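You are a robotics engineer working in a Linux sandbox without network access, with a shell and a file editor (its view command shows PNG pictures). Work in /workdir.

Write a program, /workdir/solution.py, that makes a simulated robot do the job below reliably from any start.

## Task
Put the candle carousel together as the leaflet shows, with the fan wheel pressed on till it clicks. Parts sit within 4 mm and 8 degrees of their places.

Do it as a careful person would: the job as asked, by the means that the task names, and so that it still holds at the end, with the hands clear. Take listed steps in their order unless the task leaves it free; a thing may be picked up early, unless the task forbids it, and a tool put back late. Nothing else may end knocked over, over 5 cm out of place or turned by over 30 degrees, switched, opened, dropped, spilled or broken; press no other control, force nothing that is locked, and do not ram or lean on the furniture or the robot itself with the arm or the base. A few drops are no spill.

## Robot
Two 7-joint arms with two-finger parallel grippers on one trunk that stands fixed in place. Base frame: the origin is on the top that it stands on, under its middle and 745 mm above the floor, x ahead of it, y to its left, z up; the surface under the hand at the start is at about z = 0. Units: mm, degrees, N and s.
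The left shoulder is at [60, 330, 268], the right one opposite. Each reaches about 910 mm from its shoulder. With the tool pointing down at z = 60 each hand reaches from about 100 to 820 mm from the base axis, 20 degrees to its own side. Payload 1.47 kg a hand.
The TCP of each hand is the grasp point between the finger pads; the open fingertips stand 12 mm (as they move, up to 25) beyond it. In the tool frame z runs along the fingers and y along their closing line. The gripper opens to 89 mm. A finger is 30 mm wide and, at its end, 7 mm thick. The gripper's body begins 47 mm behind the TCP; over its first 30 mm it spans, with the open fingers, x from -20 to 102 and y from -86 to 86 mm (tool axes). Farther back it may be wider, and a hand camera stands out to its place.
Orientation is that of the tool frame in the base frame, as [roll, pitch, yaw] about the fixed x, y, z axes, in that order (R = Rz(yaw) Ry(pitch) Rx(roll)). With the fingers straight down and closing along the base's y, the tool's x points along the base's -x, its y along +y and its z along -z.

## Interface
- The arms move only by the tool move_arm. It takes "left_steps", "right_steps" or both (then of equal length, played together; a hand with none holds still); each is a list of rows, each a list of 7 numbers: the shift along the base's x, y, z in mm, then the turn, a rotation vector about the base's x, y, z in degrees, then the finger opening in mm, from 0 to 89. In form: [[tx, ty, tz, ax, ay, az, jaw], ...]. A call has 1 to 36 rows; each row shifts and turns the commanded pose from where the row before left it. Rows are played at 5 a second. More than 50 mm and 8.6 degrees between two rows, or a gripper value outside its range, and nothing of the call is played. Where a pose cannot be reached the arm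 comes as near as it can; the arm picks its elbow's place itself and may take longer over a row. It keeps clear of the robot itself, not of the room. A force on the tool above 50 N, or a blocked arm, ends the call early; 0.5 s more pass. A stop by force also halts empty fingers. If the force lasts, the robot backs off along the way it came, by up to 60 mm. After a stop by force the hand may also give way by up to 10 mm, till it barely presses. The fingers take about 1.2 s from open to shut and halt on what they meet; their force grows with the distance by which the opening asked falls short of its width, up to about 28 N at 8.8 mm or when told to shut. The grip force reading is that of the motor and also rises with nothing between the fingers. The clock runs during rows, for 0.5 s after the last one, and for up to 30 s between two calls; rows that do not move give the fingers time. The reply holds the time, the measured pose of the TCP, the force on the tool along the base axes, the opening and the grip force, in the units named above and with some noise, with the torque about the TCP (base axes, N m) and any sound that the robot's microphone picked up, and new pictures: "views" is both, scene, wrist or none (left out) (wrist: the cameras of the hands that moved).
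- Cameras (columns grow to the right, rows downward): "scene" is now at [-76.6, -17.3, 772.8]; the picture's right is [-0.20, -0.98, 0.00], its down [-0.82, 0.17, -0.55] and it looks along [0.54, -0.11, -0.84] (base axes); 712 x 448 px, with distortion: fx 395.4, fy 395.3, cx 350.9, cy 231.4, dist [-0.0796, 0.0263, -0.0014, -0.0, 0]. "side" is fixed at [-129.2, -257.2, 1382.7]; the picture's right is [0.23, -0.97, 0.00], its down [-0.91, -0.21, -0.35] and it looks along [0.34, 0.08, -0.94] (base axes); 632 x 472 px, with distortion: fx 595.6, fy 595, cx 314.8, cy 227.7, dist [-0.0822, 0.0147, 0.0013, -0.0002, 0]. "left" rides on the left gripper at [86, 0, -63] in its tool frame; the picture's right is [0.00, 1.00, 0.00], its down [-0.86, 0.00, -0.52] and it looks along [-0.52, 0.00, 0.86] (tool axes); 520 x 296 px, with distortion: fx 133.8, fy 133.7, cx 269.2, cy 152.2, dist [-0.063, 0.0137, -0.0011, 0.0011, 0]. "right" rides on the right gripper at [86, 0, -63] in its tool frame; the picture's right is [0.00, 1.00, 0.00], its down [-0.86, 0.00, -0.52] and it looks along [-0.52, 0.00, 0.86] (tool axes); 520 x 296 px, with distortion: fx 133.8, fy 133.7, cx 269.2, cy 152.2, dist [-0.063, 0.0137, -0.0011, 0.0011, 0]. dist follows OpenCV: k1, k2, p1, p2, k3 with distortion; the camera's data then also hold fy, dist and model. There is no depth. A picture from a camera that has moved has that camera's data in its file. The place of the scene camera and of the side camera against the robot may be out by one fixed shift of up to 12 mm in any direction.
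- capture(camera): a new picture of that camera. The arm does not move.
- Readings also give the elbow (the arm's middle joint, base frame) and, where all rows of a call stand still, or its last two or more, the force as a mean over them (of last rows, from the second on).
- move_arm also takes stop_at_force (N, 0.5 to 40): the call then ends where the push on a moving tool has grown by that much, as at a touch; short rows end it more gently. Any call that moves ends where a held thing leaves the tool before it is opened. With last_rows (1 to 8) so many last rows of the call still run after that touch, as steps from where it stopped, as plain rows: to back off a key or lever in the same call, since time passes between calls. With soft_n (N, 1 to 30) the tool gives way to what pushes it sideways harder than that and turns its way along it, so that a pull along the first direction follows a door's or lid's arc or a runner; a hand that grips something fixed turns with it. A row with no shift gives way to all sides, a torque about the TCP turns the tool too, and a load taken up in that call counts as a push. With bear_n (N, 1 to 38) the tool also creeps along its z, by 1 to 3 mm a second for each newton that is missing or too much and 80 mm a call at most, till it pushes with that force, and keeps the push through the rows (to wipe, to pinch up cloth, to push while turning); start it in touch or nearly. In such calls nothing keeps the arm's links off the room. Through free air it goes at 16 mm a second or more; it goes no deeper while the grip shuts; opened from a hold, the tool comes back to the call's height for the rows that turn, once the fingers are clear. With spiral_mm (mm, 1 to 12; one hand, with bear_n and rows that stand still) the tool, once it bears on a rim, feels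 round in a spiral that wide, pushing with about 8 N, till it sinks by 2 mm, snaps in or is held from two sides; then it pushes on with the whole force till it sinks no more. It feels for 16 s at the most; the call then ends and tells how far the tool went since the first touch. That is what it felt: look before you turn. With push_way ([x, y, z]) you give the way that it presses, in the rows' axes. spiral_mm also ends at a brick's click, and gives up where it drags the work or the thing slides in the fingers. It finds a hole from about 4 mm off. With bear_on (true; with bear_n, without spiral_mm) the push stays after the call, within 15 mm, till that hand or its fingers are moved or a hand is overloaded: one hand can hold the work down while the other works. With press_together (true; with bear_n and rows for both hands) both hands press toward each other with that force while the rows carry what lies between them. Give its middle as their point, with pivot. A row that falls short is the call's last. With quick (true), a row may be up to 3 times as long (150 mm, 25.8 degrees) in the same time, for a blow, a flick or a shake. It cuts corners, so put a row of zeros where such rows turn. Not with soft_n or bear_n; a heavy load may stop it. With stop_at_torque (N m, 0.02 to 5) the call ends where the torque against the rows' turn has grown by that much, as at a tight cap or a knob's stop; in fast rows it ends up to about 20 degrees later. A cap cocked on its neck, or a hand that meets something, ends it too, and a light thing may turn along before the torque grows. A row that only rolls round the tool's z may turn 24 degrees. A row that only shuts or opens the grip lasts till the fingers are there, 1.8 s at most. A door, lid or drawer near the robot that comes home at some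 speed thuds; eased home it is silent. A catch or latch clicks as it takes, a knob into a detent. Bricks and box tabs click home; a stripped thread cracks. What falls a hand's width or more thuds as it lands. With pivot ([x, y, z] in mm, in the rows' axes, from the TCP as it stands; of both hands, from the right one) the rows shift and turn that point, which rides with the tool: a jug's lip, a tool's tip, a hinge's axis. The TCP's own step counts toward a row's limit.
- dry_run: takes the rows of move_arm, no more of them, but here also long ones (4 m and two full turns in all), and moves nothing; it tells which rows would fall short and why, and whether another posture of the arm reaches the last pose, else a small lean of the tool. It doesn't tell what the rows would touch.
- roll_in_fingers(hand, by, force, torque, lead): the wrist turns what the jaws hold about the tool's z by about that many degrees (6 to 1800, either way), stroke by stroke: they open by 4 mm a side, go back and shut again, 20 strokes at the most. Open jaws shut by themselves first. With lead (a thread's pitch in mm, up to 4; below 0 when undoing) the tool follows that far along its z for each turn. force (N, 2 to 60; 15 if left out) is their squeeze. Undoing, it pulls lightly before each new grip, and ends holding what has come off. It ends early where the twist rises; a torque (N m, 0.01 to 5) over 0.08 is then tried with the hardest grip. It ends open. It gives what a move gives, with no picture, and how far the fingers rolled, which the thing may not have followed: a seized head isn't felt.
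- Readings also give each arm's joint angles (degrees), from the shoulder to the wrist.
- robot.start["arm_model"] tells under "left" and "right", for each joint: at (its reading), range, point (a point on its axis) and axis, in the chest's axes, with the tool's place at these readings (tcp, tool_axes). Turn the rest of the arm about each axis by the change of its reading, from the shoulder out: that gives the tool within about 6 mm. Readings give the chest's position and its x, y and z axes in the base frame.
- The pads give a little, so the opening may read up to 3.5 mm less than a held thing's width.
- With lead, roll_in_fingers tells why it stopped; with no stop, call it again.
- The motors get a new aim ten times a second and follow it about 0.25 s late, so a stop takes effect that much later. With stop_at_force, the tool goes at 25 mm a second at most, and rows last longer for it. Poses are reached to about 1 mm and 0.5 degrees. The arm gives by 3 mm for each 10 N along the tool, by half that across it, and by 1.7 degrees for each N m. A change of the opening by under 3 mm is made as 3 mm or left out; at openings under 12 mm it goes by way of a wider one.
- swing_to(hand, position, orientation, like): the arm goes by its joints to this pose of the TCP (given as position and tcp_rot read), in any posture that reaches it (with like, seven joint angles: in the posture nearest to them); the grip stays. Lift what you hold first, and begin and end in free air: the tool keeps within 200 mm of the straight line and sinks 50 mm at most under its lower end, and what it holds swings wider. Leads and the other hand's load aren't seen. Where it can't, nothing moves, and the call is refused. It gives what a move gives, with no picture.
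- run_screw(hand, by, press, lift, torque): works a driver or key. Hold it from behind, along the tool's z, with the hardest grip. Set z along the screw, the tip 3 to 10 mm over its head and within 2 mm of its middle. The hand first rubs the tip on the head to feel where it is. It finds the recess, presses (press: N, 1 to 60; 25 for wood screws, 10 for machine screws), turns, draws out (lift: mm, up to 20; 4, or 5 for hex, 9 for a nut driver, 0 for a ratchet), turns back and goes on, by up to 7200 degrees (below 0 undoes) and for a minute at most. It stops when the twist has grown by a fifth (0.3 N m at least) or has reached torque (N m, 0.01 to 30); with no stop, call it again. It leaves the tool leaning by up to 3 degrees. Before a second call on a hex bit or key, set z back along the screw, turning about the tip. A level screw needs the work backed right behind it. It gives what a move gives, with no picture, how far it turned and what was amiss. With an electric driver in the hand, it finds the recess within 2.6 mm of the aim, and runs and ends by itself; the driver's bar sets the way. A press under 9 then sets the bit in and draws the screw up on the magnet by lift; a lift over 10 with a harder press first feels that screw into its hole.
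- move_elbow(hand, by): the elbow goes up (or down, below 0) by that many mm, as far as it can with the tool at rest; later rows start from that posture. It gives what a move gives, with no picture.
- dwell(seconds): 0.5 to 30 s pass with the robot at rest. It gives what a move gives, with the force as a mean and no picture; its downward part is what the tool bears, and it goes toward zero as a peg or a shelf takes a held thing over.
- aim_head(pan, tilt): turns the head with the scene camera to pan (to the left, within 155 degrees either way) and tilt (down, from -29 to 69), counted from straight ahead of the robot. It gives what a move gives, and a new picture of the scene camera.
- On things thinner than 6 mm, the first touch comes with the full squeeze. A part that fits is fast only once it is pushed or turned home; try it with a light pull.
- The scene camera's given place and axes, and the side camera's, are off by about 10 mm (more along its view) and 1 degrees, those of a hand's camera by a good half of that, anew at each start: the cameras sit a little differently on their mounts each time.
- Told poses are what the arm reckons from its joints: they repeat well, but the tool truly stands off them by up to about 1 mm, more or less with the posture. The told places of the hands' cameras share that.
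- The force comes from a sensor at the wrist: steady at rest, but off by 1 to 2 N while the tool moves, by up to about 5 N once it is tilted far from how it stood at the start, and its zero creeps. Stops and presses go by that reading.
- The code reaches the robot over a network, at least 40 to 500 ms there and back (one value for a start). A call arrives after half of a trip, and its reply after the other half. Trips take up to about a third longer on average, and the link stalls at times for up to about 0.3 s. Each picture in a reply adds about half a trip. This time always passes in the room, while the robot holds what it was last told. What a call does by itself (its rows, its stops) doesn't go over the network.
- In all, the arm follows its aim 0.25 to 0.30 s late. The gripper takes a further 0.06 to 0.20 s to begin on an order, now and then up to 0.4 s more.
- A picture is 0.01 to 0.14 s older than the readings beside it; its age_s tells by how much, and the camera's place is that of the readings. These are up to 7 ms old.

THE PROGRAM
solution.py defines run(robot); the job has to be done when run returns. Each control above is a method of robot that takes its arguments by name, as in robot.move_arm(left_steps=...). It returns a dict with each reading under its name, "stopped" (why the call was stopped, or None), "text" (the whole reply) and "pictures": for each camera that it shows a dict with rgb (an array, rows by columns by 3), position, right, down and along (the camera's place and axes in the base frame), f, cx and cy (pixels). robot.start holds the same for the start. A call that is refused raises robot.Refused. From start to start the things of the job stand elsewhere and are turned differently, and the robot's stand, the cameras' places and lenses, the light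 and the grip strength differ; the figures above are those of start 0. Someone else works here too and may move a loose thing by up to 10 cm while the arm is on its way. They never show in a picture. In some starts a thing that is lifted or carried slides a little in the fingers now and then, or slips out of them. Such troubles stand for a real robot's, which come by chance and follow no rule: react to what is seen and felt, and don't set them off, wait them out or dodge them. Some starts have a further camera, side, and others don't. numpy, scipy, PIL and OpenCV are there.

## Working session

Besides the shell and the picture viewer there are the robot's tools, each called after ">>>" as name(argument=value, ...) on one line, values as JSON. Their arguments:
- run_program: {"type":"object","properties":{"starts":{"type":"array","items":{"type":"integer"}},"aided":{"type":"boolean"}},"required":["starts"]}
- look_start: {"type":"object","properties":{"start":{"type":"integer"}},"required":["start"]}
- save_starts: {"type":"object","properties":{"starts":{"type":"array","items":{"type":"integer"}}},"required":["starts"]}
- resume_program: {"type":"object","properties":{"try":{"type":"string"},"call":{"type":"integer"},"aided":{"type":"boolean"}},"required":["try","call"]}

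Start 0 reads:
clock: 0.0
left_position: [462.5, 12.6, 317.1]
left_tcp_rot: [180.0, 0.0, -180.0]
left_wrist_force: [0.0, 0.0, 0.0]
left_moment: [0.0, 0.0, 0.0]
left_gripper_width: 88.9
left_gripper_force: 0.0
left_joint angles: [26.4, 6.7, 12.7, 94.5, -1.5, 79.0, -140.6]
left_elbow: [131.1, 281.9, 553.0]
right_position: [383.7, -402.4, 289.1]
right_tcp_rot: [180.0, 0.0, 180.0]
right_wrist_force: [0.0, 0.0, 0.0]
right_moment: [0.0, 0.0, 0.0]
right_gripper_width: 88.9
right_gripper_force: 0.0
right_joint angles: [-56.8, -36.3, 34.1, 133.0, 19.8, 78.9, 147.9]
right_elbow: [8.8, -198.1, 530.0]
chest position: [0.1, -0.1, 267.9]
chest axes: [[1.0, 0.0, 0.0], [0.0, 1.0, 0.0], [0.0, 0.0, 1.0]]
head pan, tilt: [-11.7, 56.7]
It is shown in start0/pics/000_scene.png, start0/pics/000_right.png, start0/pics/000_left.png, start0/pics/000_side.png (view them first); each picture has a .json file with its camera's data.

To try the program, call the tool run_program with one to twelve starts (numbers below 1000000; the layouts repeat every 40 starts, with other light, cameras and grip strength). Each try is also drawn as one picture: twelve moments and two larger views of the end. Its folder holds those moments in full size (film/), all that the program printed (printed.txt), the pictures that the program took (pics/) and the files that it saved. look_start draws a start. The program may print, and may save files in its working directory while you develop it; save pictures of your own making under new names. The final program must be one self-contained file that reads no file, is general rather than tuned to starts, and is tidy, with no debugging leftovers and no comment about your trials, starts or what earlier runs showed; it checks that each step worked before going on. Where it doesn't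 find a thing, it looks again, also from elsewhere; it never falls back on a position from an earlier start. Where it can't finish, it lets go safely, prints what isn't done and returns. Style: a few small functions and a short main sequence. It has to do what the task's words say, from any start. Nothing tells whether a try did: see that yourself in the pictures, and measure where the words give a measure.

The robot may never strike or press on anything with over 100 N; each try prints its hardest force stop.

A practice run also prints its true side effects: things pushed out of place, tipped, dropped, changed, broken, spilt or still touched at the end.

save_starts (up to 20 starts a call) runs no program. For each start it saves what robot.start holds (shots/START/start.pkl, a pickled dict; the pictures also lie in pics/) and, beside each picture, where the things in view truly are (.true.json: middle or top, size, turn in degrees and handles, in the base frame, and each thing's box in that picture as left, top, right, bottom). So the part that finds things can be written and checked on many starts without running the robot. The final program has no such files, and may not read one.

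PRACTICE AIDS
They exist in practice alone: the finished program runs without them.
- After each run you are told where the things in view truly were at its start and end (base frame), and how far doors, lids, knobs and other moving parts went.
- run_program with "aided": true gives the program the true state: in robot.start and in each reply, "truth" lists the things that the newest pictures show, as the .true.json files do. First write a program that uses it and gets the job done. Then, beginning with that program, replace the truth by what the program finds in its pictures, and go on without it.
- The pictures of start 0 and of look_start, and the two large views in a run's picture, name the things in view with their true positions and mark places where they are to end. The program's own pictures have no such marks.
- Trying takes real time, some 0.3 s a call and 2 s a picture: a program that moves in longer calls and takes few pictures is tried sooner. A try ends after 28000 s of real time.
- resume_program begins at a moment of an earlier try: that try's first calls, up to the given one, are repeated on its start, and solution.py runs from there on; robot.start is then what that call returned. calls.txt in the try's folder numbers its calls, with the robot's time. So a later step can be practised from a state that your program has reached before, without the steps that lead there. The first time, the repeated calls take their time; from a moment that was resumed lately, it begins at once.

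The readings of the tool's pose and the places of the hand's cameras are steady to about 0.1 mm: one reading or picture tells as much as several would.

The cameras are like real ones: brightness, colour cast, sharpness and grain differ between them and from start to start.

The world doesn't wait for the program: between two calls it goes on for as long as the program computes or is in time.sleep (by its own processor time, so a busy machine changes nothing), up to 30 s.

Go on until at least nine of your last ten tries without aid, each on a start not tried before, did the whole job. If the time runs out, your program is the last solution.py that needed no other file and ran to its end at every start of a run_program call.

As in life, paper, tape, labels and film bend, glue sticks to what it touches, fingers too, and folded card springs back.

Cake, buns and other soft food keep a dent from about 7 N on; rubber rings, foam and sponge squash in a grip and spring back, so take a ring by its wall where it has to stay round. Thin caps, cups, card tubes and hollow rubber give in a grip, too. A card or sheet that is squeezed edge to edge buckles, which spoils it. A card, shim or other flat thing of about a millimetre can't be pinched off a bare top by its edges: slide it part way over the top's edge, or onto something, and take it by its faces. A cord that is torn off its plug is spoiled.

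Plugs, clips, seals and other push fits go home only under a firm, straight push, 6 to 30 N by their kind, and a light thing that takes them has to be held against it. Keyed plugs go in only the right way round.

```bash
cd /workdir; ls -laR . | head -50; nproc; free -g; python3 -c "import cv2,scipy,numpy;print(cv2.__version__,scipy.__version__,numpy.__version__)"; for f in start0/pics/*.json; do echo $f; cat $f; echo; done
```

```text
.:
total 16
drwxr-xr-x  4 agent agent 4096 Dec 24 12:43 .
drwxr-xr-x 22 root  root  4096 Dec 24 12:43 ..
drwxr-xr-x  2 agent agent 4096 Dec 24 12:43 pics
drwxr-xr-x  3 agent agent 4096 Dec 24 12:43 start0

./pics:
total 8
drwxr-xr-x 2 agent agent 4096 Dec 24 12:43 .
drwxr-xr-x 4 agent agent 4096 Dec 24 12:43 ..

./start0:
total 12
drwxr-xr-x 3 agent agent 4096 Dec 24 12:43 .
drwxr-xr-x 4 agent agent 4096 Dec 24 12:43 ..
drwxr-xr-x 2 agent agent 4096 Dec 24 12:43 pics

./start0/pics:
total 1212
drwxr-xr-x 2 agent agent   4096 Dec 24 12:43 .
drwxr-xr-x 3 agent agent   4096 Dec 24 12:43 ..
-rw-r--r-- 1 agent agent    270 Jan  1  1970 000_left.json
-rw-r--r-- 1 agent agent 228014 Jan  1  1970 000_left.png
-rw-r--r-- 1 agent agent    270 Jan  1  1970 000_right.json
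-rw-r--r-- 1 agent agent 202596 Jan  1  1970 000_right.png
-rw-r--r-- 1 agent agent    273 Jan  1  1970 000_scene.json
-rw-r--r-- 1 agent agent 375008 Jan  1  1970 000_scene.png
-rw-r--r-- 1 agent agent    276 Jan  1  1970 000_side.json
-rw-r--r-- 1 agent agent 401833 Jan  1  1970 000_side.png
2
               total        used        free      shared  buff/cache   available
Mem:               3           0           3           0           0           3
Swap:              0           0           0
4.12.0 1.16.1 2.3.5
start0/pics/000_left.json
{"position": [377.1, 11.0, 381.4], "right": [0.0014, 1.0, 0.0003], "down": [0.8553, -0.0014, 0.5182], "along": [0.5182, -0.0004, -0.8553], "f": 133.8, "cx": 269.2, "cy": 152.2, "fy": 133.7, "dist": [-0.063, 0.0137, -0.0011, 0.0011, 0], "model": "radial", "age_s": 0.114}
start0/pics/000_right.json
{"position": [297.7, -403.0, 352.2], "right": [0.0017, 1.0, -0.0], "down": [0.8557, -0.0015, 0.5175], "along": [0.5175, -0.0008, -0.8557], "f": 133.8, "cx": 269.2, "cy": 152.2, "fy": 133.7, "dist": [-0.063, 0.0137, -0.0011, 0.0011, 0], "model": "radial", "age_s": 0.115}
start0/pics/000_scene.json
{"position": [-76.6, -17.3, 772.8], "right": [-0.2028, -0.9792, 0.0], "down": [-0.8189, 0.1696, -0.5483], "along": [0.5369, -0.1112, -0.8363], "f": 395.4, "cx": 350.9, "cy": 231.4, "fy": 395.3, "dist": [-0.0796, 0.0263, -0.0014, -0.0, 0], "model": "radial", "age_s": 0.095}
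start0/pics/000_side.json
{"position": [-129.2, -257.2, 1382.7], "right": [0.2272, -0.9738, 0.0], "down": [-0.9126, -0.213, -0.3489], "along": [0.3398, 0.0793, -0.9372], "f": 595.6, "cx": 314.8, "cy": 227.7, "fy": 595.0, "dist": [-0.0822, 0.0147, 0.0013, -0.0002, 0], "model": "radial", "age_s": 0.116}
```

View /workdir/start0/pics/000_scene.png

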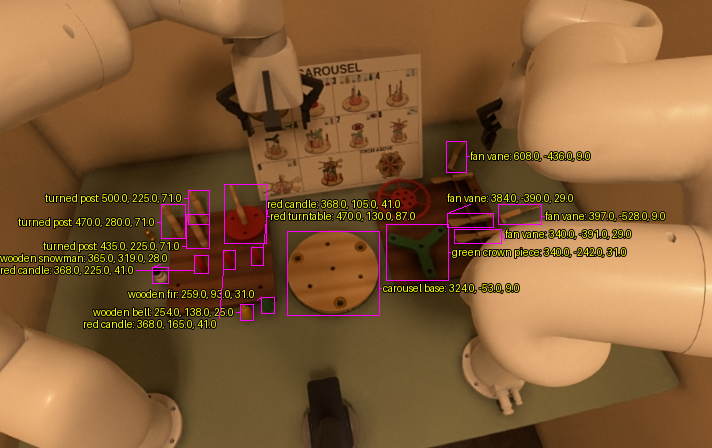

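View /workdir/start0/pics/000_right.png

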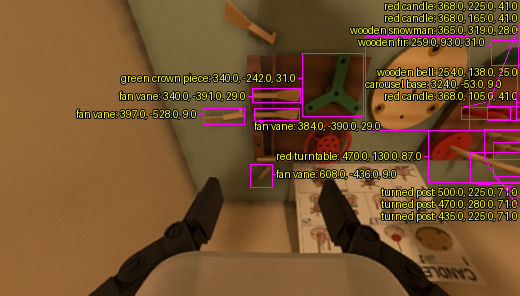

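View /workdir/start0/pics/000_left.png

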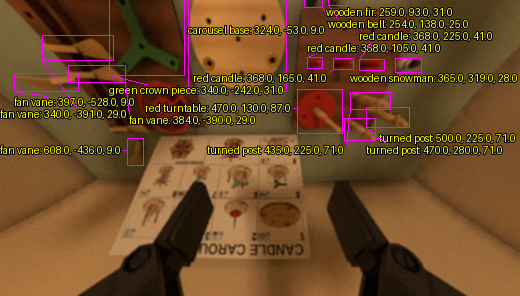

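View /workdir/start0/pics/000_side.png

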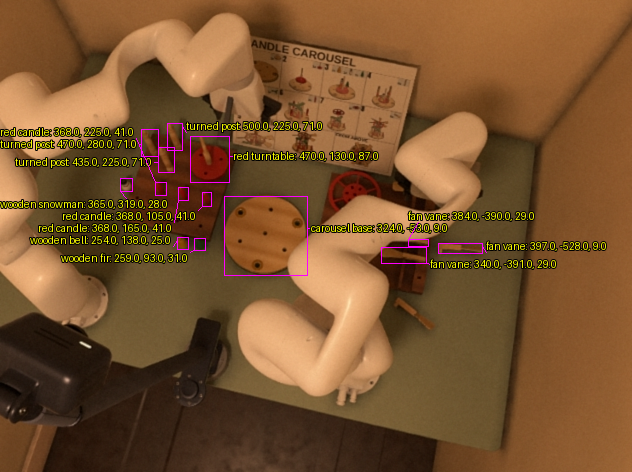

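>>> save_starts(starts=[0,1,2,3,4,5,6,7,8,9,10,11,12,13,14,15,16,17,18,19])

```text
shots/0: start.pkl, pics/000_scene.true.json, pics/000_right.true.json, pics/000_left.true.json, pics/000_side.true.json
shots/1: start.pkl, pics/000_scene.true.json, pics/000_right.true.json, pics/000_left.true.json, pics/000_side.true.json
shots/2: start.pkl, pics/000_scene.true.json, pics/000_right.true.json, pics/000_left.true.json, pics/000_side.true.json
shots/3: start.pkl, pics/000_scene.true.json, pics/000_right.true.json, pics/000_left.true.json, pics/000_side.true.json
shots/4: start.pkl, pics/000_scene.true.json, pics/000_right.true.json, pics/000_left.true.json, pics/000_side.true.json
shots/5: start.pkl, pics/000_scene.true.json, pics/000_right.true.json, pics/000_left.true.json, pics/000_side.true.json
shots/6: start.pkl, pics/000_scene.true.json, pics/000_right.true.json, pics/000_left.true.json, pics/000_side.true.json
shots/7: start.pkl, pics/000_scene.true.json, pics/000_right.true.json, pics/000_left.true.json, pics/000_side.true.json
shots/8: start.pkl, pics/000_scene.true.json, pics/000_right.true.json, pics/000_left.true.json, pics/000_side.true.json
shots/9: start.pkl, pics/000_scene.true.json, pics/000_right.true.json, pics/000_left.true.json, pics/000_side.true.json
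shots/10: start.pkl, pics/000_scene.true.json, pics/000_right.true.json, pics/000_left.true.json, pics/000_side.true.json
shots/11: start.pkl, pics/000_scene.true.json, pics/000_right.true.json, pics/000_left.true.json, pics/000_side.true.json
shots/12: start.pkl, pics/000_scene.true.json, pics/000_right.true.json, pics/000_left.true.json, pics/000_side.true.json
shots/13: start.pkl, pics/000_scene.true.json, pics/000_right.true.json, pics/000_left.true.json, pics/000_side.true.json
shots/14: start.pkl, pics/000_scene.true.json, pics/000_right.true.json, pics/000_left.true.json, pics/000_side.true.json
shots/15: start.pkl, pics/000_scene.true.json, pics/000_right.true.json, pics/000_left.true.json, pics/000_side.true.json
shots/16: start.pkl, pics/000_scene.true.json, pics/000_right.true.json, pics/000_left.true.json, pics/000_side.true.json
shots/17: start.pkl, pics/000_scene.true.json, pics/000_right.true.json, pics/000_left.true.json, pics/000_side.true.json
shots/18: start.pkl, pics/000_scene.true.json, pics/000_right.true.json, pics/000_left.true.json, pics/000_side.true.json
shots/19: start.pkl, pics/000_scene.true.json, pics/000_right.true.json, pics/000_left.true.json, pics/000_side.true.json
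```

>>> look_start(start=1)

```text
clock: 0.0
left_position: [459.3, -57.5, 218.6]
left_tcp_rot: [180.0, 0.0, -180.0]
left_wrist_force: [0.0, 0.0, 0.0]
left_moment: [0.0, 0.0, 0.0]
left_gripper_width: 89.0
left_gripper_force: 0.0
left_joint angles: [32.4, 17.4, 13.5, 96.9, -4.4, 66.3, -132.9]
left_elbow: [167.9, 247.0, 532.1]
right_position: [396.0, -503.6, 281.9]
right_tcp_rot: [-180.0, 0.0, 179.9]
right_wrist_force: [0.0, 0.0, 0.0]
right_moment: [0.0, 0.0, 0.0]
right_gripper_width: 89.0
right_gripper_force: 0.0
right_joint angles: [-63.2, -22.8, 30.7, 127.1, 11.9, 73.2, 142.0]
right_elbow: [51.0, -254.1, 556.0]
chest position: [-0.1, -0.2, 268.0]
chest axes: [[1.0, -0.0004, 0.0], [0.0004, 1.0, 0.0], [0.0, 0.0, 1.0]]
head pan, tilt: [-7.4, 58.6]
pictures: runs/002_start1/pics/000_scene.png, runs/002_start1/pics/000_right.png, runs/002_start1/pics/000_left.png, runs/002_start1/pics/000_side.png
```

>>> save_starts(starts=[20,21,22,23,24,25,26,27,28,29,30,31,32,33,34,35,36,37,38,39])

```text
shots/20: start.pkl, pics/000_scene.true.json, pics/000_right.true.json, pics/000_left.true.json, pics/000_side.true.json
shots/21: start.pkl, pics/000_scene.true.json, pics/000_right.true.json, pics/000_left.true.json, pics/000_side.true.json
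shots/22: start.pkl, pics/000_scene.true.json, pics/000_right.true.json, pics/000_left.true.json, pics/000_side.true.json
shots/23: start.pkl, pics/000_scene.true.json, pics/000_right.true.json, pics/000_left.true.json, pics/000_side.true.json
shots/24: start.pkl, pics/000_scene.true.json, pics/000_right.true.json, pics/000_left.true.json, pics/000_side.true.json
shots/25: start.pkl, pics/000_scene.true.json, pics/000_right.true.json, pics/000_left.true.json, pics/000_side.true.json
shots/26: start.pkl, pics/000_scene.true.json, pics/000_right.true.json, pics/000_left.true.json, pics/000_side.true.json
shots/27: start.pkl, pics/000_scene.true.json, pics/000_right.true.json, pics/000_left.true.json, pics/000_side.true.json
shots/28: start.pkl, pics/000_scene.true.json, pics/000_right.true.json, pics/000_left.true.json, pics/000_side.true.json
shots/29: start.pkl, pics/000_scene.true.json, pics/000_right.true.json, pics/000_left.true.json, pics/000_side.true.json
shots/30: start.pkl, pics/000_scene.true.json, pics/000_right.true.json, pics/000_left.true.json, pics/000_side.true.json
shots/31: start.pkl, pics/000_scene.true.json, pics/000_right.true.json, pics/000_left.true.json, pics/000_side.true.json
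shots/32: start.pkl, pics/000_scene.true.json, pics/000_right.true.json, pics/000_left.true.json, pics/000_side.true.json
shots/33: start.pkl, pics/000_scene.true.json, pics/000_right.true.json, pics/000_left.true.json, pics/000_side.true.json
shots/34: start.pkl, pics/000_scene.true.json, pics/000_right.true.json, pics/000_left.true.json, pics/000_side.true.json
shots/35: start.pkl, pics/000_scene.true.json, pics/000_right.true.json, pics/000_left.true.json, pics/000_side.true.json
shots/36: start.pkl, pics/000_scene.true.json, pics/000_right.true.json, pics/000_left.true.json, pics/000_side.true.json
shots/37: start.pkl, pics/000_scene.true.json, pics/000_right.true.json, pics/000_left.true.json, pics/000_side.true.json
shots/38: start.pkl, pics/000_scene.true.json, pics/000_right.true.json, pics/000_left.true.json, pics/000_side.true.json
shots/39: start.pkl, pics/000_scene.true.json, pics/000_right.true.json, pics/000_left.true.json, pics/000_side.true.json
```

```bash
cd /workdir; ls shots/0 shots/0/pics; cat shots/0/pics/000_scene.true.json; python3 -c "
import pickle
d=pickle.load(open('shots/0/start.pkl','rb'))
for k,v in d.items():
    if k=='pictures':
        for c,p in v.items(): print(c,{a:(b if a!='rgb' else b.shape) for a,b in p.items()})
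    else: print(k,':',v)
"
```

```text
shots/0:
pics
start.pkl

shots/0/pics:
000_left.json
000_left.png
000_left.true.json
000_right.json
000_right.png
000_right.true.json
000_scene.json
000_scene.png
000_scene.true.json
000_side.json
000_side.png
000_side.true.json
{"time_s": 0.0, "things": [{"name": "carousel base", "centre": [324.0, -53.0, 9.0], "size": [204.0, 204.0, 19.0], "yaw": -88.0, "tilt": 0, "foot_top_z": [0.0, 19.0], "box": [287, 231, 379, 315]}, {"name": "red turntable", "centre": [470.0, 130.0, 87.0], "size": [96.0, 96.0, 159.0], "yaw": -90.0, "tilt": 0, "foot_top_z": [7.0, 166.0], "box": [224, 184, 266, 243]}, {"name": "wooden fir", "centre": [259.0, 93.0, 31.0], "size": [26.0, 26.0, 62.0], "yaw": -85.0, "tilt": 0, "foot_top_z": [0.0, 62.0], "box": [261, 297, 274, 313]}, {"name": "wooden snowman", "centre": [365.0, 319.0, 28.0], "size": [25.0, 25.0, 56.0], "yaw": -110.0, "tilt": 0, "foot_top_z": [0.0, 56.0], "box": [152, 267, 168, 283]}, {"name": "wooden bell", "centre": [254.0, 138.0, 25.0], "size": [26.0, 26.0, 49.0], "yaw": -90.0, "tilt": 0, "foot_top_z": [0.0, 49.0], "box": [240, 304, 253, 320]}, {"name": "turned post", "centre": [500.0, 225.0, 71.0], "size": [18.0, 18.0, 127.0], "yaw": -90.0, "tilt": 0, "foot_top_z": [7.0, 134.0], "box": [188, 190, 209, 224]}, {"name": "red candle", "centre": [368.0, 105.0, 41.0], "size": [14.0, 14.0, 74.0], "yaw": -90.0, "tilt": 0, "foot_top_z": [4.0, 78.0], "box": [251, 247, 263, 265]}, {"name": "turned post", "centre": [470.0, 280.0, 71.0], "size": [18.0, 18.0, 127.0], "yaw": -90.0, "tilt": 0, "foot_top_z": [7.0, 134.0], "box": [161, 204, 185, 238]}, {"name": "red candle", "centre": [368.0, 165.0, 41.0], "size": [14.0, 14.0, 74.0], "yaw": -90.0, "tilt": 0, "foot_top_z": [4.0, 78.0], "box": [223, 250, 235, 269]},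 {"name": "turned post", "centre": [435.0, 225.0, 71.0], "size": [18.0, 18.0, 127.0], "yaw": -90.0, "tilt": 0, "foot_top_z": [7.0, 134.0], "box": [186, 214, 209, 248]}, {"name": "red candle", "centre": [368.0, 225.0, 41.0], "size": [14.0, 14.0, 74.0], "yaw": -90.0, "tilt": 0, "foot_top_z": [4.0, 78.0], "box": [194, 255, 208, 273]}, {"name": "green crown piece", "centre": [340.0, -242.0, 31.0], "size": [145.0, 126.0, 10.0], "yaw": -29.0, "tilt": 0, "foot_top_z": [26.0, 36.0], "box": [386, 224, 448, 280]}, {"name": "fan vane", "centre": [397.0, -528.0, 9.0], "size": [108.0, 33.0, 26.0], "yaw": -81.0, "tilt": 75, "foot_top_z": [-13.0, 32.0], "box": [498, 204, 541, 224]}, {"name": "fan vane", "centre": [340.0, -391.0, 29.0], "size": [108.0, 33.0, 26.0], "yaw": 91.0, "tilt": 0, "foot_top_z": [16.0, 42.0], "box": [454, 229, 501, 243]}, {"name": "fan vane", "centre": [384.0, -390.0, 29.0], "size": [108.0, 33.0, 26.0], "yaw": 91.0, "tilt": 0, "foot_top_z": [16.0, 42.0], "box": [447, 213, 493, 227]}, {"name": "fan vane", "centre": [608.0, -436.0, 9.0], "size": [108.0, 33.0, 26.0], "yaw": -36.0, "tilt": 75, "foot_top_z": [-13.0, 32.0], "box": [446, 141, 466, 172]}]}stopped : None
text : clock: 0.0
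left_position: [462.5, 12.6, 317.1]
left_tcp_rot: [180.0, 0.0, -180.0]
left_wrist_force: [0.0, 0.0, 0.0]
left_moment: [0.0, 0.0, 0.0]
left_gripper_width: 88.9
left_gripper_force: 0.0
left_joint angles: [26.4, 6.7, 12.7, 94.5, -1.5, 79.0, -140.6]
left_elbow: [131.1, 281.9, 553.0]
right_position: [383.7, -402.4, 289.1]
right_tcp_rot: [180.0, 0.0, 180.0]
right_wrist_force: [0.0, 0.0, 0.0]
right_moment: [0.0, 0.0, 0.0]
right_gripper_width: 88.9
right_gripper_force: 0.0
right_joint angles: [-56.8, -36.3, 34.1, 133.0, 19.8, 78.9, 147.9]
right_elbow: [8.8, -198.1, 530.0]
chest position: [0.1, -0.1, 267.9]
chest axes: [[1.0, 0.0, 0.0], [0.0, 1.0, 0.0], [0.0, 0.0, 1.0]]
head pan, tilt: [-11.7, 56.7]
clock : 0.0
left_position : [462.5, 12.6, 317.1]
left_tcp_rot : [180.0, 0.0, -180.0]
left_wrist_force : [0.0, 0.0, 0.0]
left_moment : [0.0, 0.0, 0.0]
left_gripper_width : 88.9
left_gripper_force : 0.0
left_joint angles : [26.4, 6.7, 12.7, 94.5, -1.5, 79.0, -140.6]
left_elbow : [131.1, 281.9, 553.0]
right_position : [383.7, -402.4, 289.1]
right_tcp_rot : [180.0, 0.0, 180.0]
right_wrist_force : [0.0, 0.0, 0.0]
right_moment : [0.0, 0.0, 0.0]
right_gripper_width : 88.9
right_gripper_force : 0.0
right_joint angles : [-56.8, -36.3, 34.1, 133.0, 19.8, 78.9, 147.9]
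right_elbow : [8.8, -198.1, 530.0]
chest position : [0.1, -0.1, 267.9]
chest axes : [[1.0, 0.0, 0.0], [0.0, 1.0, 0.0], [0.0, 0.0, 1.0]]
head pan, tilt : [-11.7, 56.7]
scene {'position': array([-76.6, -17.3, 772.8]), 'right': array([-0.2028, -0.9792,  0.    ]), 'down': array([-0.8189,  0.1696, -0.5483]), 'along': array([ 0.5369, -0.1112, -0.8363]), 'f': 395.4, 'cx': 350.9, 'cy': 231.4, 'fy': 395.3, 'dist': array([-0.0796,  0.0263, -0.0014, -0.    ,  0.    ]), 'model': 'radial', 'age_s': 0.095, 'rgb': (448, 712, 3)}
right {'position': array([ 297.7, -403. ,  352.2]), 'right': array([ 0.0017,  1.    , -0.    ]), 'down': array([ 0.8557, -0.0015,  0.5175]), 'along': array([ 5.175e-01, -8.000e-04, -8.557e-01]), 'f': 133.8, 'cx': 269.2, 'cy': 152.2, 'fy': 133.7, 'dist': array([-0.063 ,  0.0137, -0.0011,  0.0011,  0.    ]), 'model': 'radial', 'age_s': 0.115, 'rgb': (296, 520, 3)}
left {'position': array([377.1,  11. , 381.4]), 'right': array([1.4e-03, 1.0e+00, 3.0e-04]), 'down': array([ 0.8553, -0.0014,  0.5182]), 'along': array([ 5.182e-01, -4.000e-04, -8.553e-01]), 'f': 133.8, 'cx': 269.2, 'cy': 152.2, 'fy': 133.7, 'dist': array([-0.063 ,  0.0137, -0.0011,  0.0011,  0.    ]), 'model': 'radial', 'age_s': 0.114, 'rgb': (296, 520, 3)}
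side {'position': array([-129.2, -257.2, 1382.7]), 'right': array([ 0.2272, -0.9738,  0.    ]), 'down': array([-0.9126, -0.213 , -0.3489]), 'along': array([ 0.3398,  0.0793, -0.9372]), 'f': 595.6, 'cx': 314.8, 'cy': 227.7, 'fy': 595.0, 'dist': array([-0.0822,  0.0147,  0.0013, -0.0002,  0.    ]), 'model': 'radial', 'age_s': 0.116, 'rgb': (472, 632, 3)}
arm_model : {'left': {'at': [26.43, 6.69, 12.72, 94.47, -1.52, 78.97, -140.64], 'range': [[-175.0, 175.0], [-116.0, 118.0], [-175.0, 175.0], [-3.0, 181.0], [-175.0, 175.0], [-95.0, 178.0], [-175.0, 175.0]], 'point': [[60.0, 330.0, 0.0], [60.0, 330.0, 0.0], [90.6, 314.8, 291.0], [131.0, 281.8, 285.1], [403.6, 60.8, 295.8], [403.6, 60.8, 295.8], [462.5, 12.6, 198.9]], 'axis': [[0.0, 0.0, -1.0], [0.4452, 0.8954, 0.0], [-0.1043, 0.0518, -0.9932], [0.63, 0.7762, -0.0256], [-0.7591, 0.6224, 0.1906], [0.6341, 0.7732, 0.0005], [-0.0008, 0.0001, 1.0]], 'slides': [False, False, False, False, False, False, False], 'tcp': [462.6, 12.6, 49.1], 'tool_axes': [[-1.0, 0.0, -0.0008], [0.0, 1.0, -0.0001], [0.0008, -0.0001, -1.0]]}, 'right': {'at': [-56.82, -36.3, 34.13, 133.03, 19.78, 78.92, 147.89], 'range': [[-175.0, 175.0], [-116.0, 118.0], [-175.0, 175.0], [-3.0, 181.0], [-175.0, 175.0], [-95.0, 178.0], [-175.0, 175.0]], 'point': [[60.0, -330.0, 0.0], [60.0, -330.0, 0.0], [-34.9, -184.8, 236.2], [8.9, -198.0, 261.9], [319.4, -361.9, 267.8], [319.4, -361.9, 267.8], [383.8, -402.4, 170.8]], 'axis': [[0.0, 0.0, 1.0], [0.8369, 0.5473, 0.0], [-0.324, 0.4954, 0.806], [0.4453, 0.8315, -0.3321], [0.8313, -0.5217, -0.1917], [0.5316, 0.847, -0.0001], [0.0003, -0.0003, -1.0]], 'slides': [False, False, False, False, False, False, False], 'tcp': [383.8, -402.4, 21.0], 'tool_axes': [[-1.0, 0.0, -0.0003], [0.0, 1.0, -0.0003], [0.0003, -0.0003, -1.0]]}}
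```

View /workdir/runs/002_start1/pics/000_scene.png

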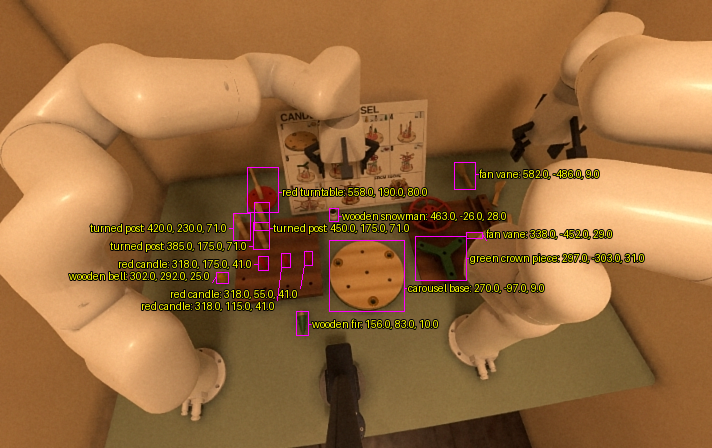

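```bash
cd /workdir; cat > survey.py <<'E'
import json,glob,pickle
for s in range(40):
    T={}
    for f in sorted(glob.glob(f'shots/{s}/pics/*.true.json')):
        for t in json.load(open(f))['things']:
            T[(t['name'],tuple(t['centre']))]=t
    d=pickle.load(open(f'shots/{s}/start.pkl','rb'))
    print('==',s,list(d['pictures']),d['left_position'],d['right_position'],d['head pan, tilt'])
    import collections
    G=collections.defaultdict(list)
    for (n,c),t in sorted(T.items()):
        G[n].append('(%d,%d,%d y%d t%d)'%(*c,t['yaw'],t['tilt']))
    print('  '+'; '.join(n.split()[-1]+' '+''.join(v) for n,v in G.items()))
E
python3 survey.py | head -42
```

```text
== 0 ['scene', 'right', 'left', 'side'] [462.5, 12.6, 317.1] [383.7, -402.4, 289.1] [-11.7, 56.7]
  base (324,-53,9 y-88 t0); vane (340,-391,29 y91 t0)(384,-390,29 y91 t0)(397,-528,9 y-81 t75)(608,-436,9 y-36 t75); piece (340,-242,31 y-29 t0); candle (368,105,41 y-90 t0)(368,165,41 y-90 t0)(368,225,41 y-90 t0); turntable (470,130,87 y-90 t0); post (435,225,71 y-90 t0)(470,280,71 y-90 t0)(500,225,71 y-90 t0); bell (254,138,25 y-90 t0); fir (259,93,31 y-85 t0); snowman (365,319,28 y-110 t0)
== 1 ['scene', 'right', 'left', 'side'] [459.3, -57.5, 218.6] [396.0, -503.6, 281.9] [-7.4, 58.6]
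  base (270,-97,9 y-88 t0); vane (175,-493,9 y-85 t75)(294,-452,29 y90 t0)(338,-452,29 y90 t0)(582,-486,9 y6 t75); piece (297,-303,31 y-30 t0); candle (318,55,41 y-90 t0)(318,115,41 y-90 t0)(318,175,41 y-90 t0); turntable (558,190,80 y-94 t0); post (385,175,71 y-90 t0)(420,230,71 y-90 t0)(450,175,71 y-90 t0); bell (302,292,25 y-58 t0); fir (156,83,10 y99 t98); snowman (463,-26,28 y-64 t0)
== 2 ['scene', 'right', 'left', 'side'] [445.2, 126.8, 282.9] [432.8, -300.0, 268.2] [-11.2, 56.9]
  base (326,-56,9 y-95 t0); vane (221,-434,11 y-78 t90)(322,-525,9 y-133 t75)(432,-402,29 y90 t0)(441,-521,9 y-24 t75); piece (347,-253,31 y-30 t0); candle (289,105,41 y-92 t0)(291,165,41 y-92 t0)(293,225,41 y-92 t0); turntable (392,127,87 y-92 t0); post (360,223,71 y-92 t0)(396,277,71 y-92 t0)(425,221,71 y-92 t0); bell (467,347,25 y13 t0); fir (278,379,11 y31 t99); snowman (494,-10,28 y-105 t0)
== 3 ['scene', 'right', 'left', 'side'] [448.4, 115.5, 277.3] [400.6, -232.1, 337.4] [-13.9, 57.5]
  base (325,-46,9 y-88 t0); vane (225,-376,10 y-174 t33)(354,-504,9 y5 t75)(368,-387,29 y89 t0)(412,-388,29 y89 t0); piece (330,-238,31 y-31 t0); candle (368,105,41 y-90 t0)(368,165,41 y-90 t0)(368,225,41 y-90 t0); turntable (470,130,87 y-90 t0); post (435,225,71 y-90 t0)(470,280,71 y-90 t0)(500,225,71 y-90 t0); bell (301,324,25 y162 t0); fir (240,108,31 y169 t0); snowman (459,357,28 y-36 t0)
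== 4 ['scene', 'right', 'left', 'side'] [462.7, 7.9, 345.5] [399.4, -393.5, 318.0] [-11.5, 56.1]
  base (356,-69,9 y-178 t0); vane (225,-246,9 y79 t75)(251,-468,11 y76 t90)(344,-402,29 y90 t0)(377,-489,9 y174 t75); piece (347,-253,31 y-30 t0); candle (368,105,41 y-90 t0)(368,165,41 y-90 t0)(368,225,41 y-90 t0); turntable (470,130,87 y-90 t0); post (435,225,71 y-90 t0)(470,280,71 y-90 t0)(500,225,71 y-90 t0); bell (516,43,25 y-8 t0); fir (555,284,31 y128 t0); snowman (251,173,28 y91 t0)
== 5 ['scene', 'right', 'left', 'side'] [461.9, 30.2, 260.3] [349.7, -302.5, 337.4] [-14.8, 61.2]
  base (318,-107,9 y-93 t0); vane (172,-451,9 y76 t75)(228,-569,9 y-47 t75)(250,-452,29 y90 t0)(333,-474,30 y-74 t1); piece (297,-303,31 y-30 t0); candle (318,55,41 y-90 t0)(318,115,41 y-90 t0)(318,175,41 y-90 t0); turntable (189,111,77 y-1 t23); post (385,175,71 y-90 t0)(420,230,71 y-90 t0)(450,175,71 y-90 t0); bell (401,282,25 y-44 t0); fir (352,296,31 y152 t0); snowman (546,249,11 y-58 t97)
== 6 ['scene', 'right', 'left', 'side'] [379.9, 95.3, 324.8] [432.6, -236.4, 330.9] [-9.2, 56.8]
  base (299,-57,9 y87 t0); vane (213,-441,9 y108 t75)(388,-402,29 y90 t0)(432,-402,29 y90 t0)(452,-515,9 y174 t75); piece (347,-253,31 y-30 t0); candle (368,105,41 y-90 t0)(368,165,41 y-90 t0)(368,225,41 y-90 t0); turntable (470,130,87 y-90 t0); post (435,225,71 y-90 t0)(470,280,71 y-90 t0)(500,225,71 y-90 t0); bell (453,376,25 y-31 t0); fir (451,42,31 y45 t0); snowman (247,179,28 y-49 t0)
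== 7 ['scene', 'right', 'left', 'side'] [462.9, -9.1, 249.8] [430.5, -474.8, 274.7] [-11.9, 59.2]
  base (298,-98,9 y-91 t0); vane (176,-534,11 y-15 t171)(310,-579,9 y-74 t75)(326,-452,29 y90 t0)(559,-437,9 y44 t75); piece (285,-302,31 y-30 t0); candle (318,55,41 y-90 t0)(318,115,41 y-90 t0)(318,175,41 y-90 t0); turntable (420,80,87 y-90 t0); post (385,175,71 y-90 t0)(420,230,71 y-90 t0)(450,175,71 y-90 t0); bell (403,307,25 y178 t0); fir (164,2,31 y-103 t0); snowman (212,111,28 y31 t0)
== 8 ['scene', 'right', 'left', 'side'] [522.7, 19.4, 289.3] [454.6, -451.6, 241.2] [-13.4, 57.8]
  base (295,-110,9 y-90 t0); vane (306,-439,29 y89 t0)(346,-578,9 y-113 t75)(350,-440,29 y89 t0)(408,-470,29 y90 t1); piece (267,-290,31 y-31 t0); candle (301,180,41 y-90 t0)(302,60,41 y-90 t0)(302,120,41 y-90 t0); turntable (404,85,87 y-90 t0); post (368,180,71 y-90 t0)(403,235,71 y-90 t0)(433,180,71 y-90 t0); bell (329,302,25 y163 t0); fir (426,-36,31 y95 t0); snowman (243,310,28 y-110 t0)
== 9 ['scene', 'right', 'left', 'side'] [549.2, 20.0, 249.7] [418.1, -466.7, 290.3] [-12.1, 62.2]
  base (281,-63,9 y-94 t0); vane (129,-459,9 y79 t75)(200,-402,29 y90 t0)(285,-528,9 y-118 t75)(288,-402,29 y90 t0); piece (247,-253,31 y-30 t0); candle (268,105,41 y-90 t0)(268,165,41 y-90 t0)(268,225,41 y-90 t0); turntable (525,260,80 y-166 t0); post (335,225,71 y-90 t0)(370,280,71 y-90 t0)(400,225,71 y-90 t0); bell (124,176,25 y86 t0); fir (202,345,31 y-77 t0); snowman (143,133,28 y92 t0)
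== 10 ['scene', 'right', 'left', 'side'] [375.7, 110.7, 335.9] [501.4, -323.2, 239.9] [-12.6, 57.2]
  base (345,-60,9 y-90 t0); vane (258,-493,9 y165 t75)(300,-402,29 y90 t0)(344,-402,29 y90 t0)(434,-429,17 y-8 t75); piece (347,-253,31 y-30 t0); candle (368,105,41 y-90 t0)(368,165,41 y-90 t0)(368,225,41 y-90 t0); turntable (470,130,87 y-90 t0); post (435,225,71 y-90 t0)(470,280,71 y-90 t0)(500,225,71 y-90 t0); bell (394,351,25 y22 t0); fir (212,-64,31 y-88 t0); snowman (258,267,28 y-46 t0)
== 11 ['scene', 'right', 'left', 'side'] [462.1, 26.8, 309.2] [460.3, -388.5, 245.8] [-11.4, 59.7]
  base (295,-110,9 y-90 t0); vane (202,-529,9 y-55 t75)(294,-452,29 y90 t0)(382,-452,29 y90 t0)(409,-576,9 y-116 t75); piece (297,-303,31 y-30 t0); candle (318,55,41 y-90 t0)(318,115,41 y-90 t0)(318,175,41 y-90 t0); turntable (420,80,87 y-90 t0); post (385,175,71 y-90 t0)(420,230,71 y-90 t0)(450,175,71 y-90 t0); bell (419,315,25 y126 t0); fir (243,-6,18 y-121 t70); snowman (177,41,28 y-2 t0)
== 12 ['scene', 'right', 'left', 'side'] [503.7, 37.2, 263.0] [469.6, -388.4, 281.6] [-10.6, 57.1]
  base (389,-60,9 y-88 t0); vane (300,-402,29 y90 t0)(344,-402,29 y90 t0)(376,-529,9 y-112 t75)(467,-476,21 y95 t31); piece (347,-253,31 y-30 t0); candle (368,105,41 y-90 t0)(368,165,41 y-90 t0)(368,225,41 y-90 t0); turntable (470,130,87 y-90 t0); post (435,225,71 y-90 t0)(470,280,71 y-90 t0)(500,225,71 y-90 t0); bell (241,73,25 y19 t0); fir (552,182,31 y150 t0); snowman (213,5,28 y154 t0)
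== 13 ['scene', 'right', 'left', 'side'] [560.4, 35.2, 250.3] [375.6, -328.3, 321.0] [-7.4, 54.6]
  base (341,-111,9 y-92 t0); vane (300,-452,29 y90 t0)(306,-560,9 y-172 t75)(388,-452,29 y90 t0)(432,-452,29 y90 t0); piece (347,-303,31 y-30 t0); candle (368,55,41 y-90 t0)(368,115,41 y-90 t0)(368,175,41 y-90 t0); turntable (470,80,87 y-90 t0); post (435,175,71 y-90 t0)(470,230,71 y-90 t0)(500,175,71 y-90 t0); bell (403,293,25 y-71 t0); fir (279,308,31 y63 t0); snowman (220,199,28 y-49 t0)
== 14 ['scene', 'right', 'left', 'side'] [461.8, 30.2, 348.8] [366.8, -281.9, 330.2] [-2.9, 59.9]
  base (329,-60,9 y-179 t0); vane (211,-420,9 y81 t75)(333,-493,9 y178 t75)(388,-402,29 y90 t0)(432,-402,29 y90 t0); piece (347,-253,31 y-30 t0); candle (368,105,41 y-90 t0)(368,165,41 y-90 t0)(368,225,41 y-90 t0); turntable (470,130,87 y-90 t0); post (435,225,71 y-90 t0)(470,280,71 y-90 t0)(500,225,71 y-90 t0); bell (233,164,10 y-93 t100); fir (149,111,11 y70 t99); snowman (493,328,28 y104 t0)
== 15 ['scene', 'right', 'left', 'side'] [387.8, 53.9, 292.6] [370.3, -278.0, 305.3] [-7.7, 57.3]
  base (343,-57,9 y-89 t0); vane (203,-441,9 y-178 t75)(345,-431,30 y-121 t6)(433,-529,9 y-91 t75)(635,-386,9 y-14 t75); piece (347,-253,31 y-30 t0); candle (365,97,41 y-90 t0)(365,157,41 y-90 t0)(365,217,41 y-90 t0); turntable (467,123,87 y-90 t0); post (432,217,71 y-90 t0)(467,273,71 y-90 t0)(497,218,71 y-90 t0); bell (229,121,10 y76 t100); fir (494,-87,31 y128 t0); snowman (238,250,28 y-90 t0)
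== 16 ['scene', 'right', 'left', 'side'] [389.5, 43.8, 289.0] [401.3, -230.4, 288.4] [-1.7, 59.3]
  base (331,-64,9 y-87 t0); vane (253,-417,15 y-25 t87)(344,-402,29 y90 t0)(388,-402,29 y90 t0)(438,-522,9 y-147 t75); piece (347,-253,31 y-30 t0); candle (368,105,41 y-90 t0)(368,165,41 y-90 t0)(368,225,41 y-90 t0); turntable (415,424,80 y-86 t0); post (435,225,71 y-90 t0)(470,280,71 y-90 t0)(500,225,71 y-90 t0); bell (564,311,25 y24 t0); fir (478,48,31 y-120 t0); snowman (218,225,11 y-98 t97)
== 17 ['scene', 'right', 'left', 'side'] [454.8, 84.3, 240.1] [367.1, -281.8, 308.6] [-5.4, 57.8]
  base (307,-60,9 y-83 t0); vane (207,-485,11 y165 t90)(277,-389,12 y177 t14)(435,-508,9 y147 t75)(596,-442,9 y51 t75); piece (347,-253,31 y-30 t0); candle (368,105,41 y-90 t0)(368,165,41 y-90 t0)(368,225,41 y-90 t0); turntable (470,130,87 y-90 t0); post (435,225,71 y-90 t0)(470,280,71 y-90 t0)(500,225,71 y-90 t0); bell (512,38,25 y129 t0); fir (473,357,31 y53 t0); snowman (350,355,28 y-76 t0)
== 18 ['scene', 'right', 'left', 'side'] [375.1, 113.0, 346.0] [464.8, -320.4, 272.2] [-16.7, 57.7]
  base (286,-53,9 y-85 t0); vane (203,-471,6 y-120 t33)(278,-418,29 y84 t0)(322,-423,29 y84 t0)(410,-431,29 y84 t0); piece (340,-274,31 y-36 t0); candle (368,105,41 y-90 t0)(368,165,41 y-90 t0)(368,225,41 y-90 t0); turntable (478,-15,80 y2 t0); post (435,225,71 y-90 t0)(470,280,71 y-90 t0)(500,225,71 y-90 t0); bell (366,352,10 y-48 t100); fir (582,217,31 y-141 t0); snowman (262,329,28 y62 t0)
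== 19 ['scene', 'right', 'left', 'side'] [390.0, 36.5, 325.9] [370.5, -401.9, 329.0] [-4.2, 55.8]
  base (345,-60,9 y-90 t0); vane (340,-501,9 y-176 t75)(388,-402,29 y90 t0)(575,-498,9 y-10 t75)(622,-321,9 y-12 t75); piece (347,-253,31 y-30 t0); candle (354,97,41 y-93 t0)(357,156,41 y-93 t0)(361,216,41 y-93 t0); turntable (612,247,80 y83 t0); post (428,213,71 y-93 t0)(466,265,71 y-93 t0)(493,209,71 y-93 t0); bell (211,156,25 y-161 t0); fir (339,328,31 y115 t0); snowman (486,361,11 y174 t97)
== 20 ['scene', 'right', 'left', 'side'] [387.3, 56.8, 342.6] [409.5, -371.8, 275.5] [-15.8, 58.2]
  base (392,-59,9 y-85 t0); vane (221,-491,9 y-132 t71)(344,-402,29 y90 t0)(432,-402,29 y90 t0)(620,-309,9 y-19 t75); piece (347,-253,31 y-30 t0); candle (368,105,41 y-90 t0)(368,165,41 y-90 t0)(368,225,41 y-90 t0); turntable (470,130,87 y-90 t0); post (435,225,71 y-90 t0)(470,280,71 y-90 t0)(500,225,71 y-90 t0); bell (391,329,25 y-152 t0); fir (231,188,31 y88 t0); snowman (488,336,28 y-28 t0)Exception ignored on flushing sys.stdout:
BrokenPipeError: [Errno 32] Broken pipe
```

```bash
cd /workdir; mkdir -p v; python3 -c "
import pickle,cv2,numpy as np
ims=[]
for s in range(12):
    d=pickle.load(open(f'shots/{s}/start.pkl','rb'))
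    im=d['pictures']['scene']['rgb'][:,:,::-1].copy()
    cv2.putText(im,str(s),(5,25),0,0.9,(0,255,255),2)
    ims.append(cv2.resize(im,(640,403)))
cv2.imwrite('v/m.png',np.vstack([np.hstack(ims[i*3:i*3+3]) for i in range(4)]))
"
```

```text
(no output)
```

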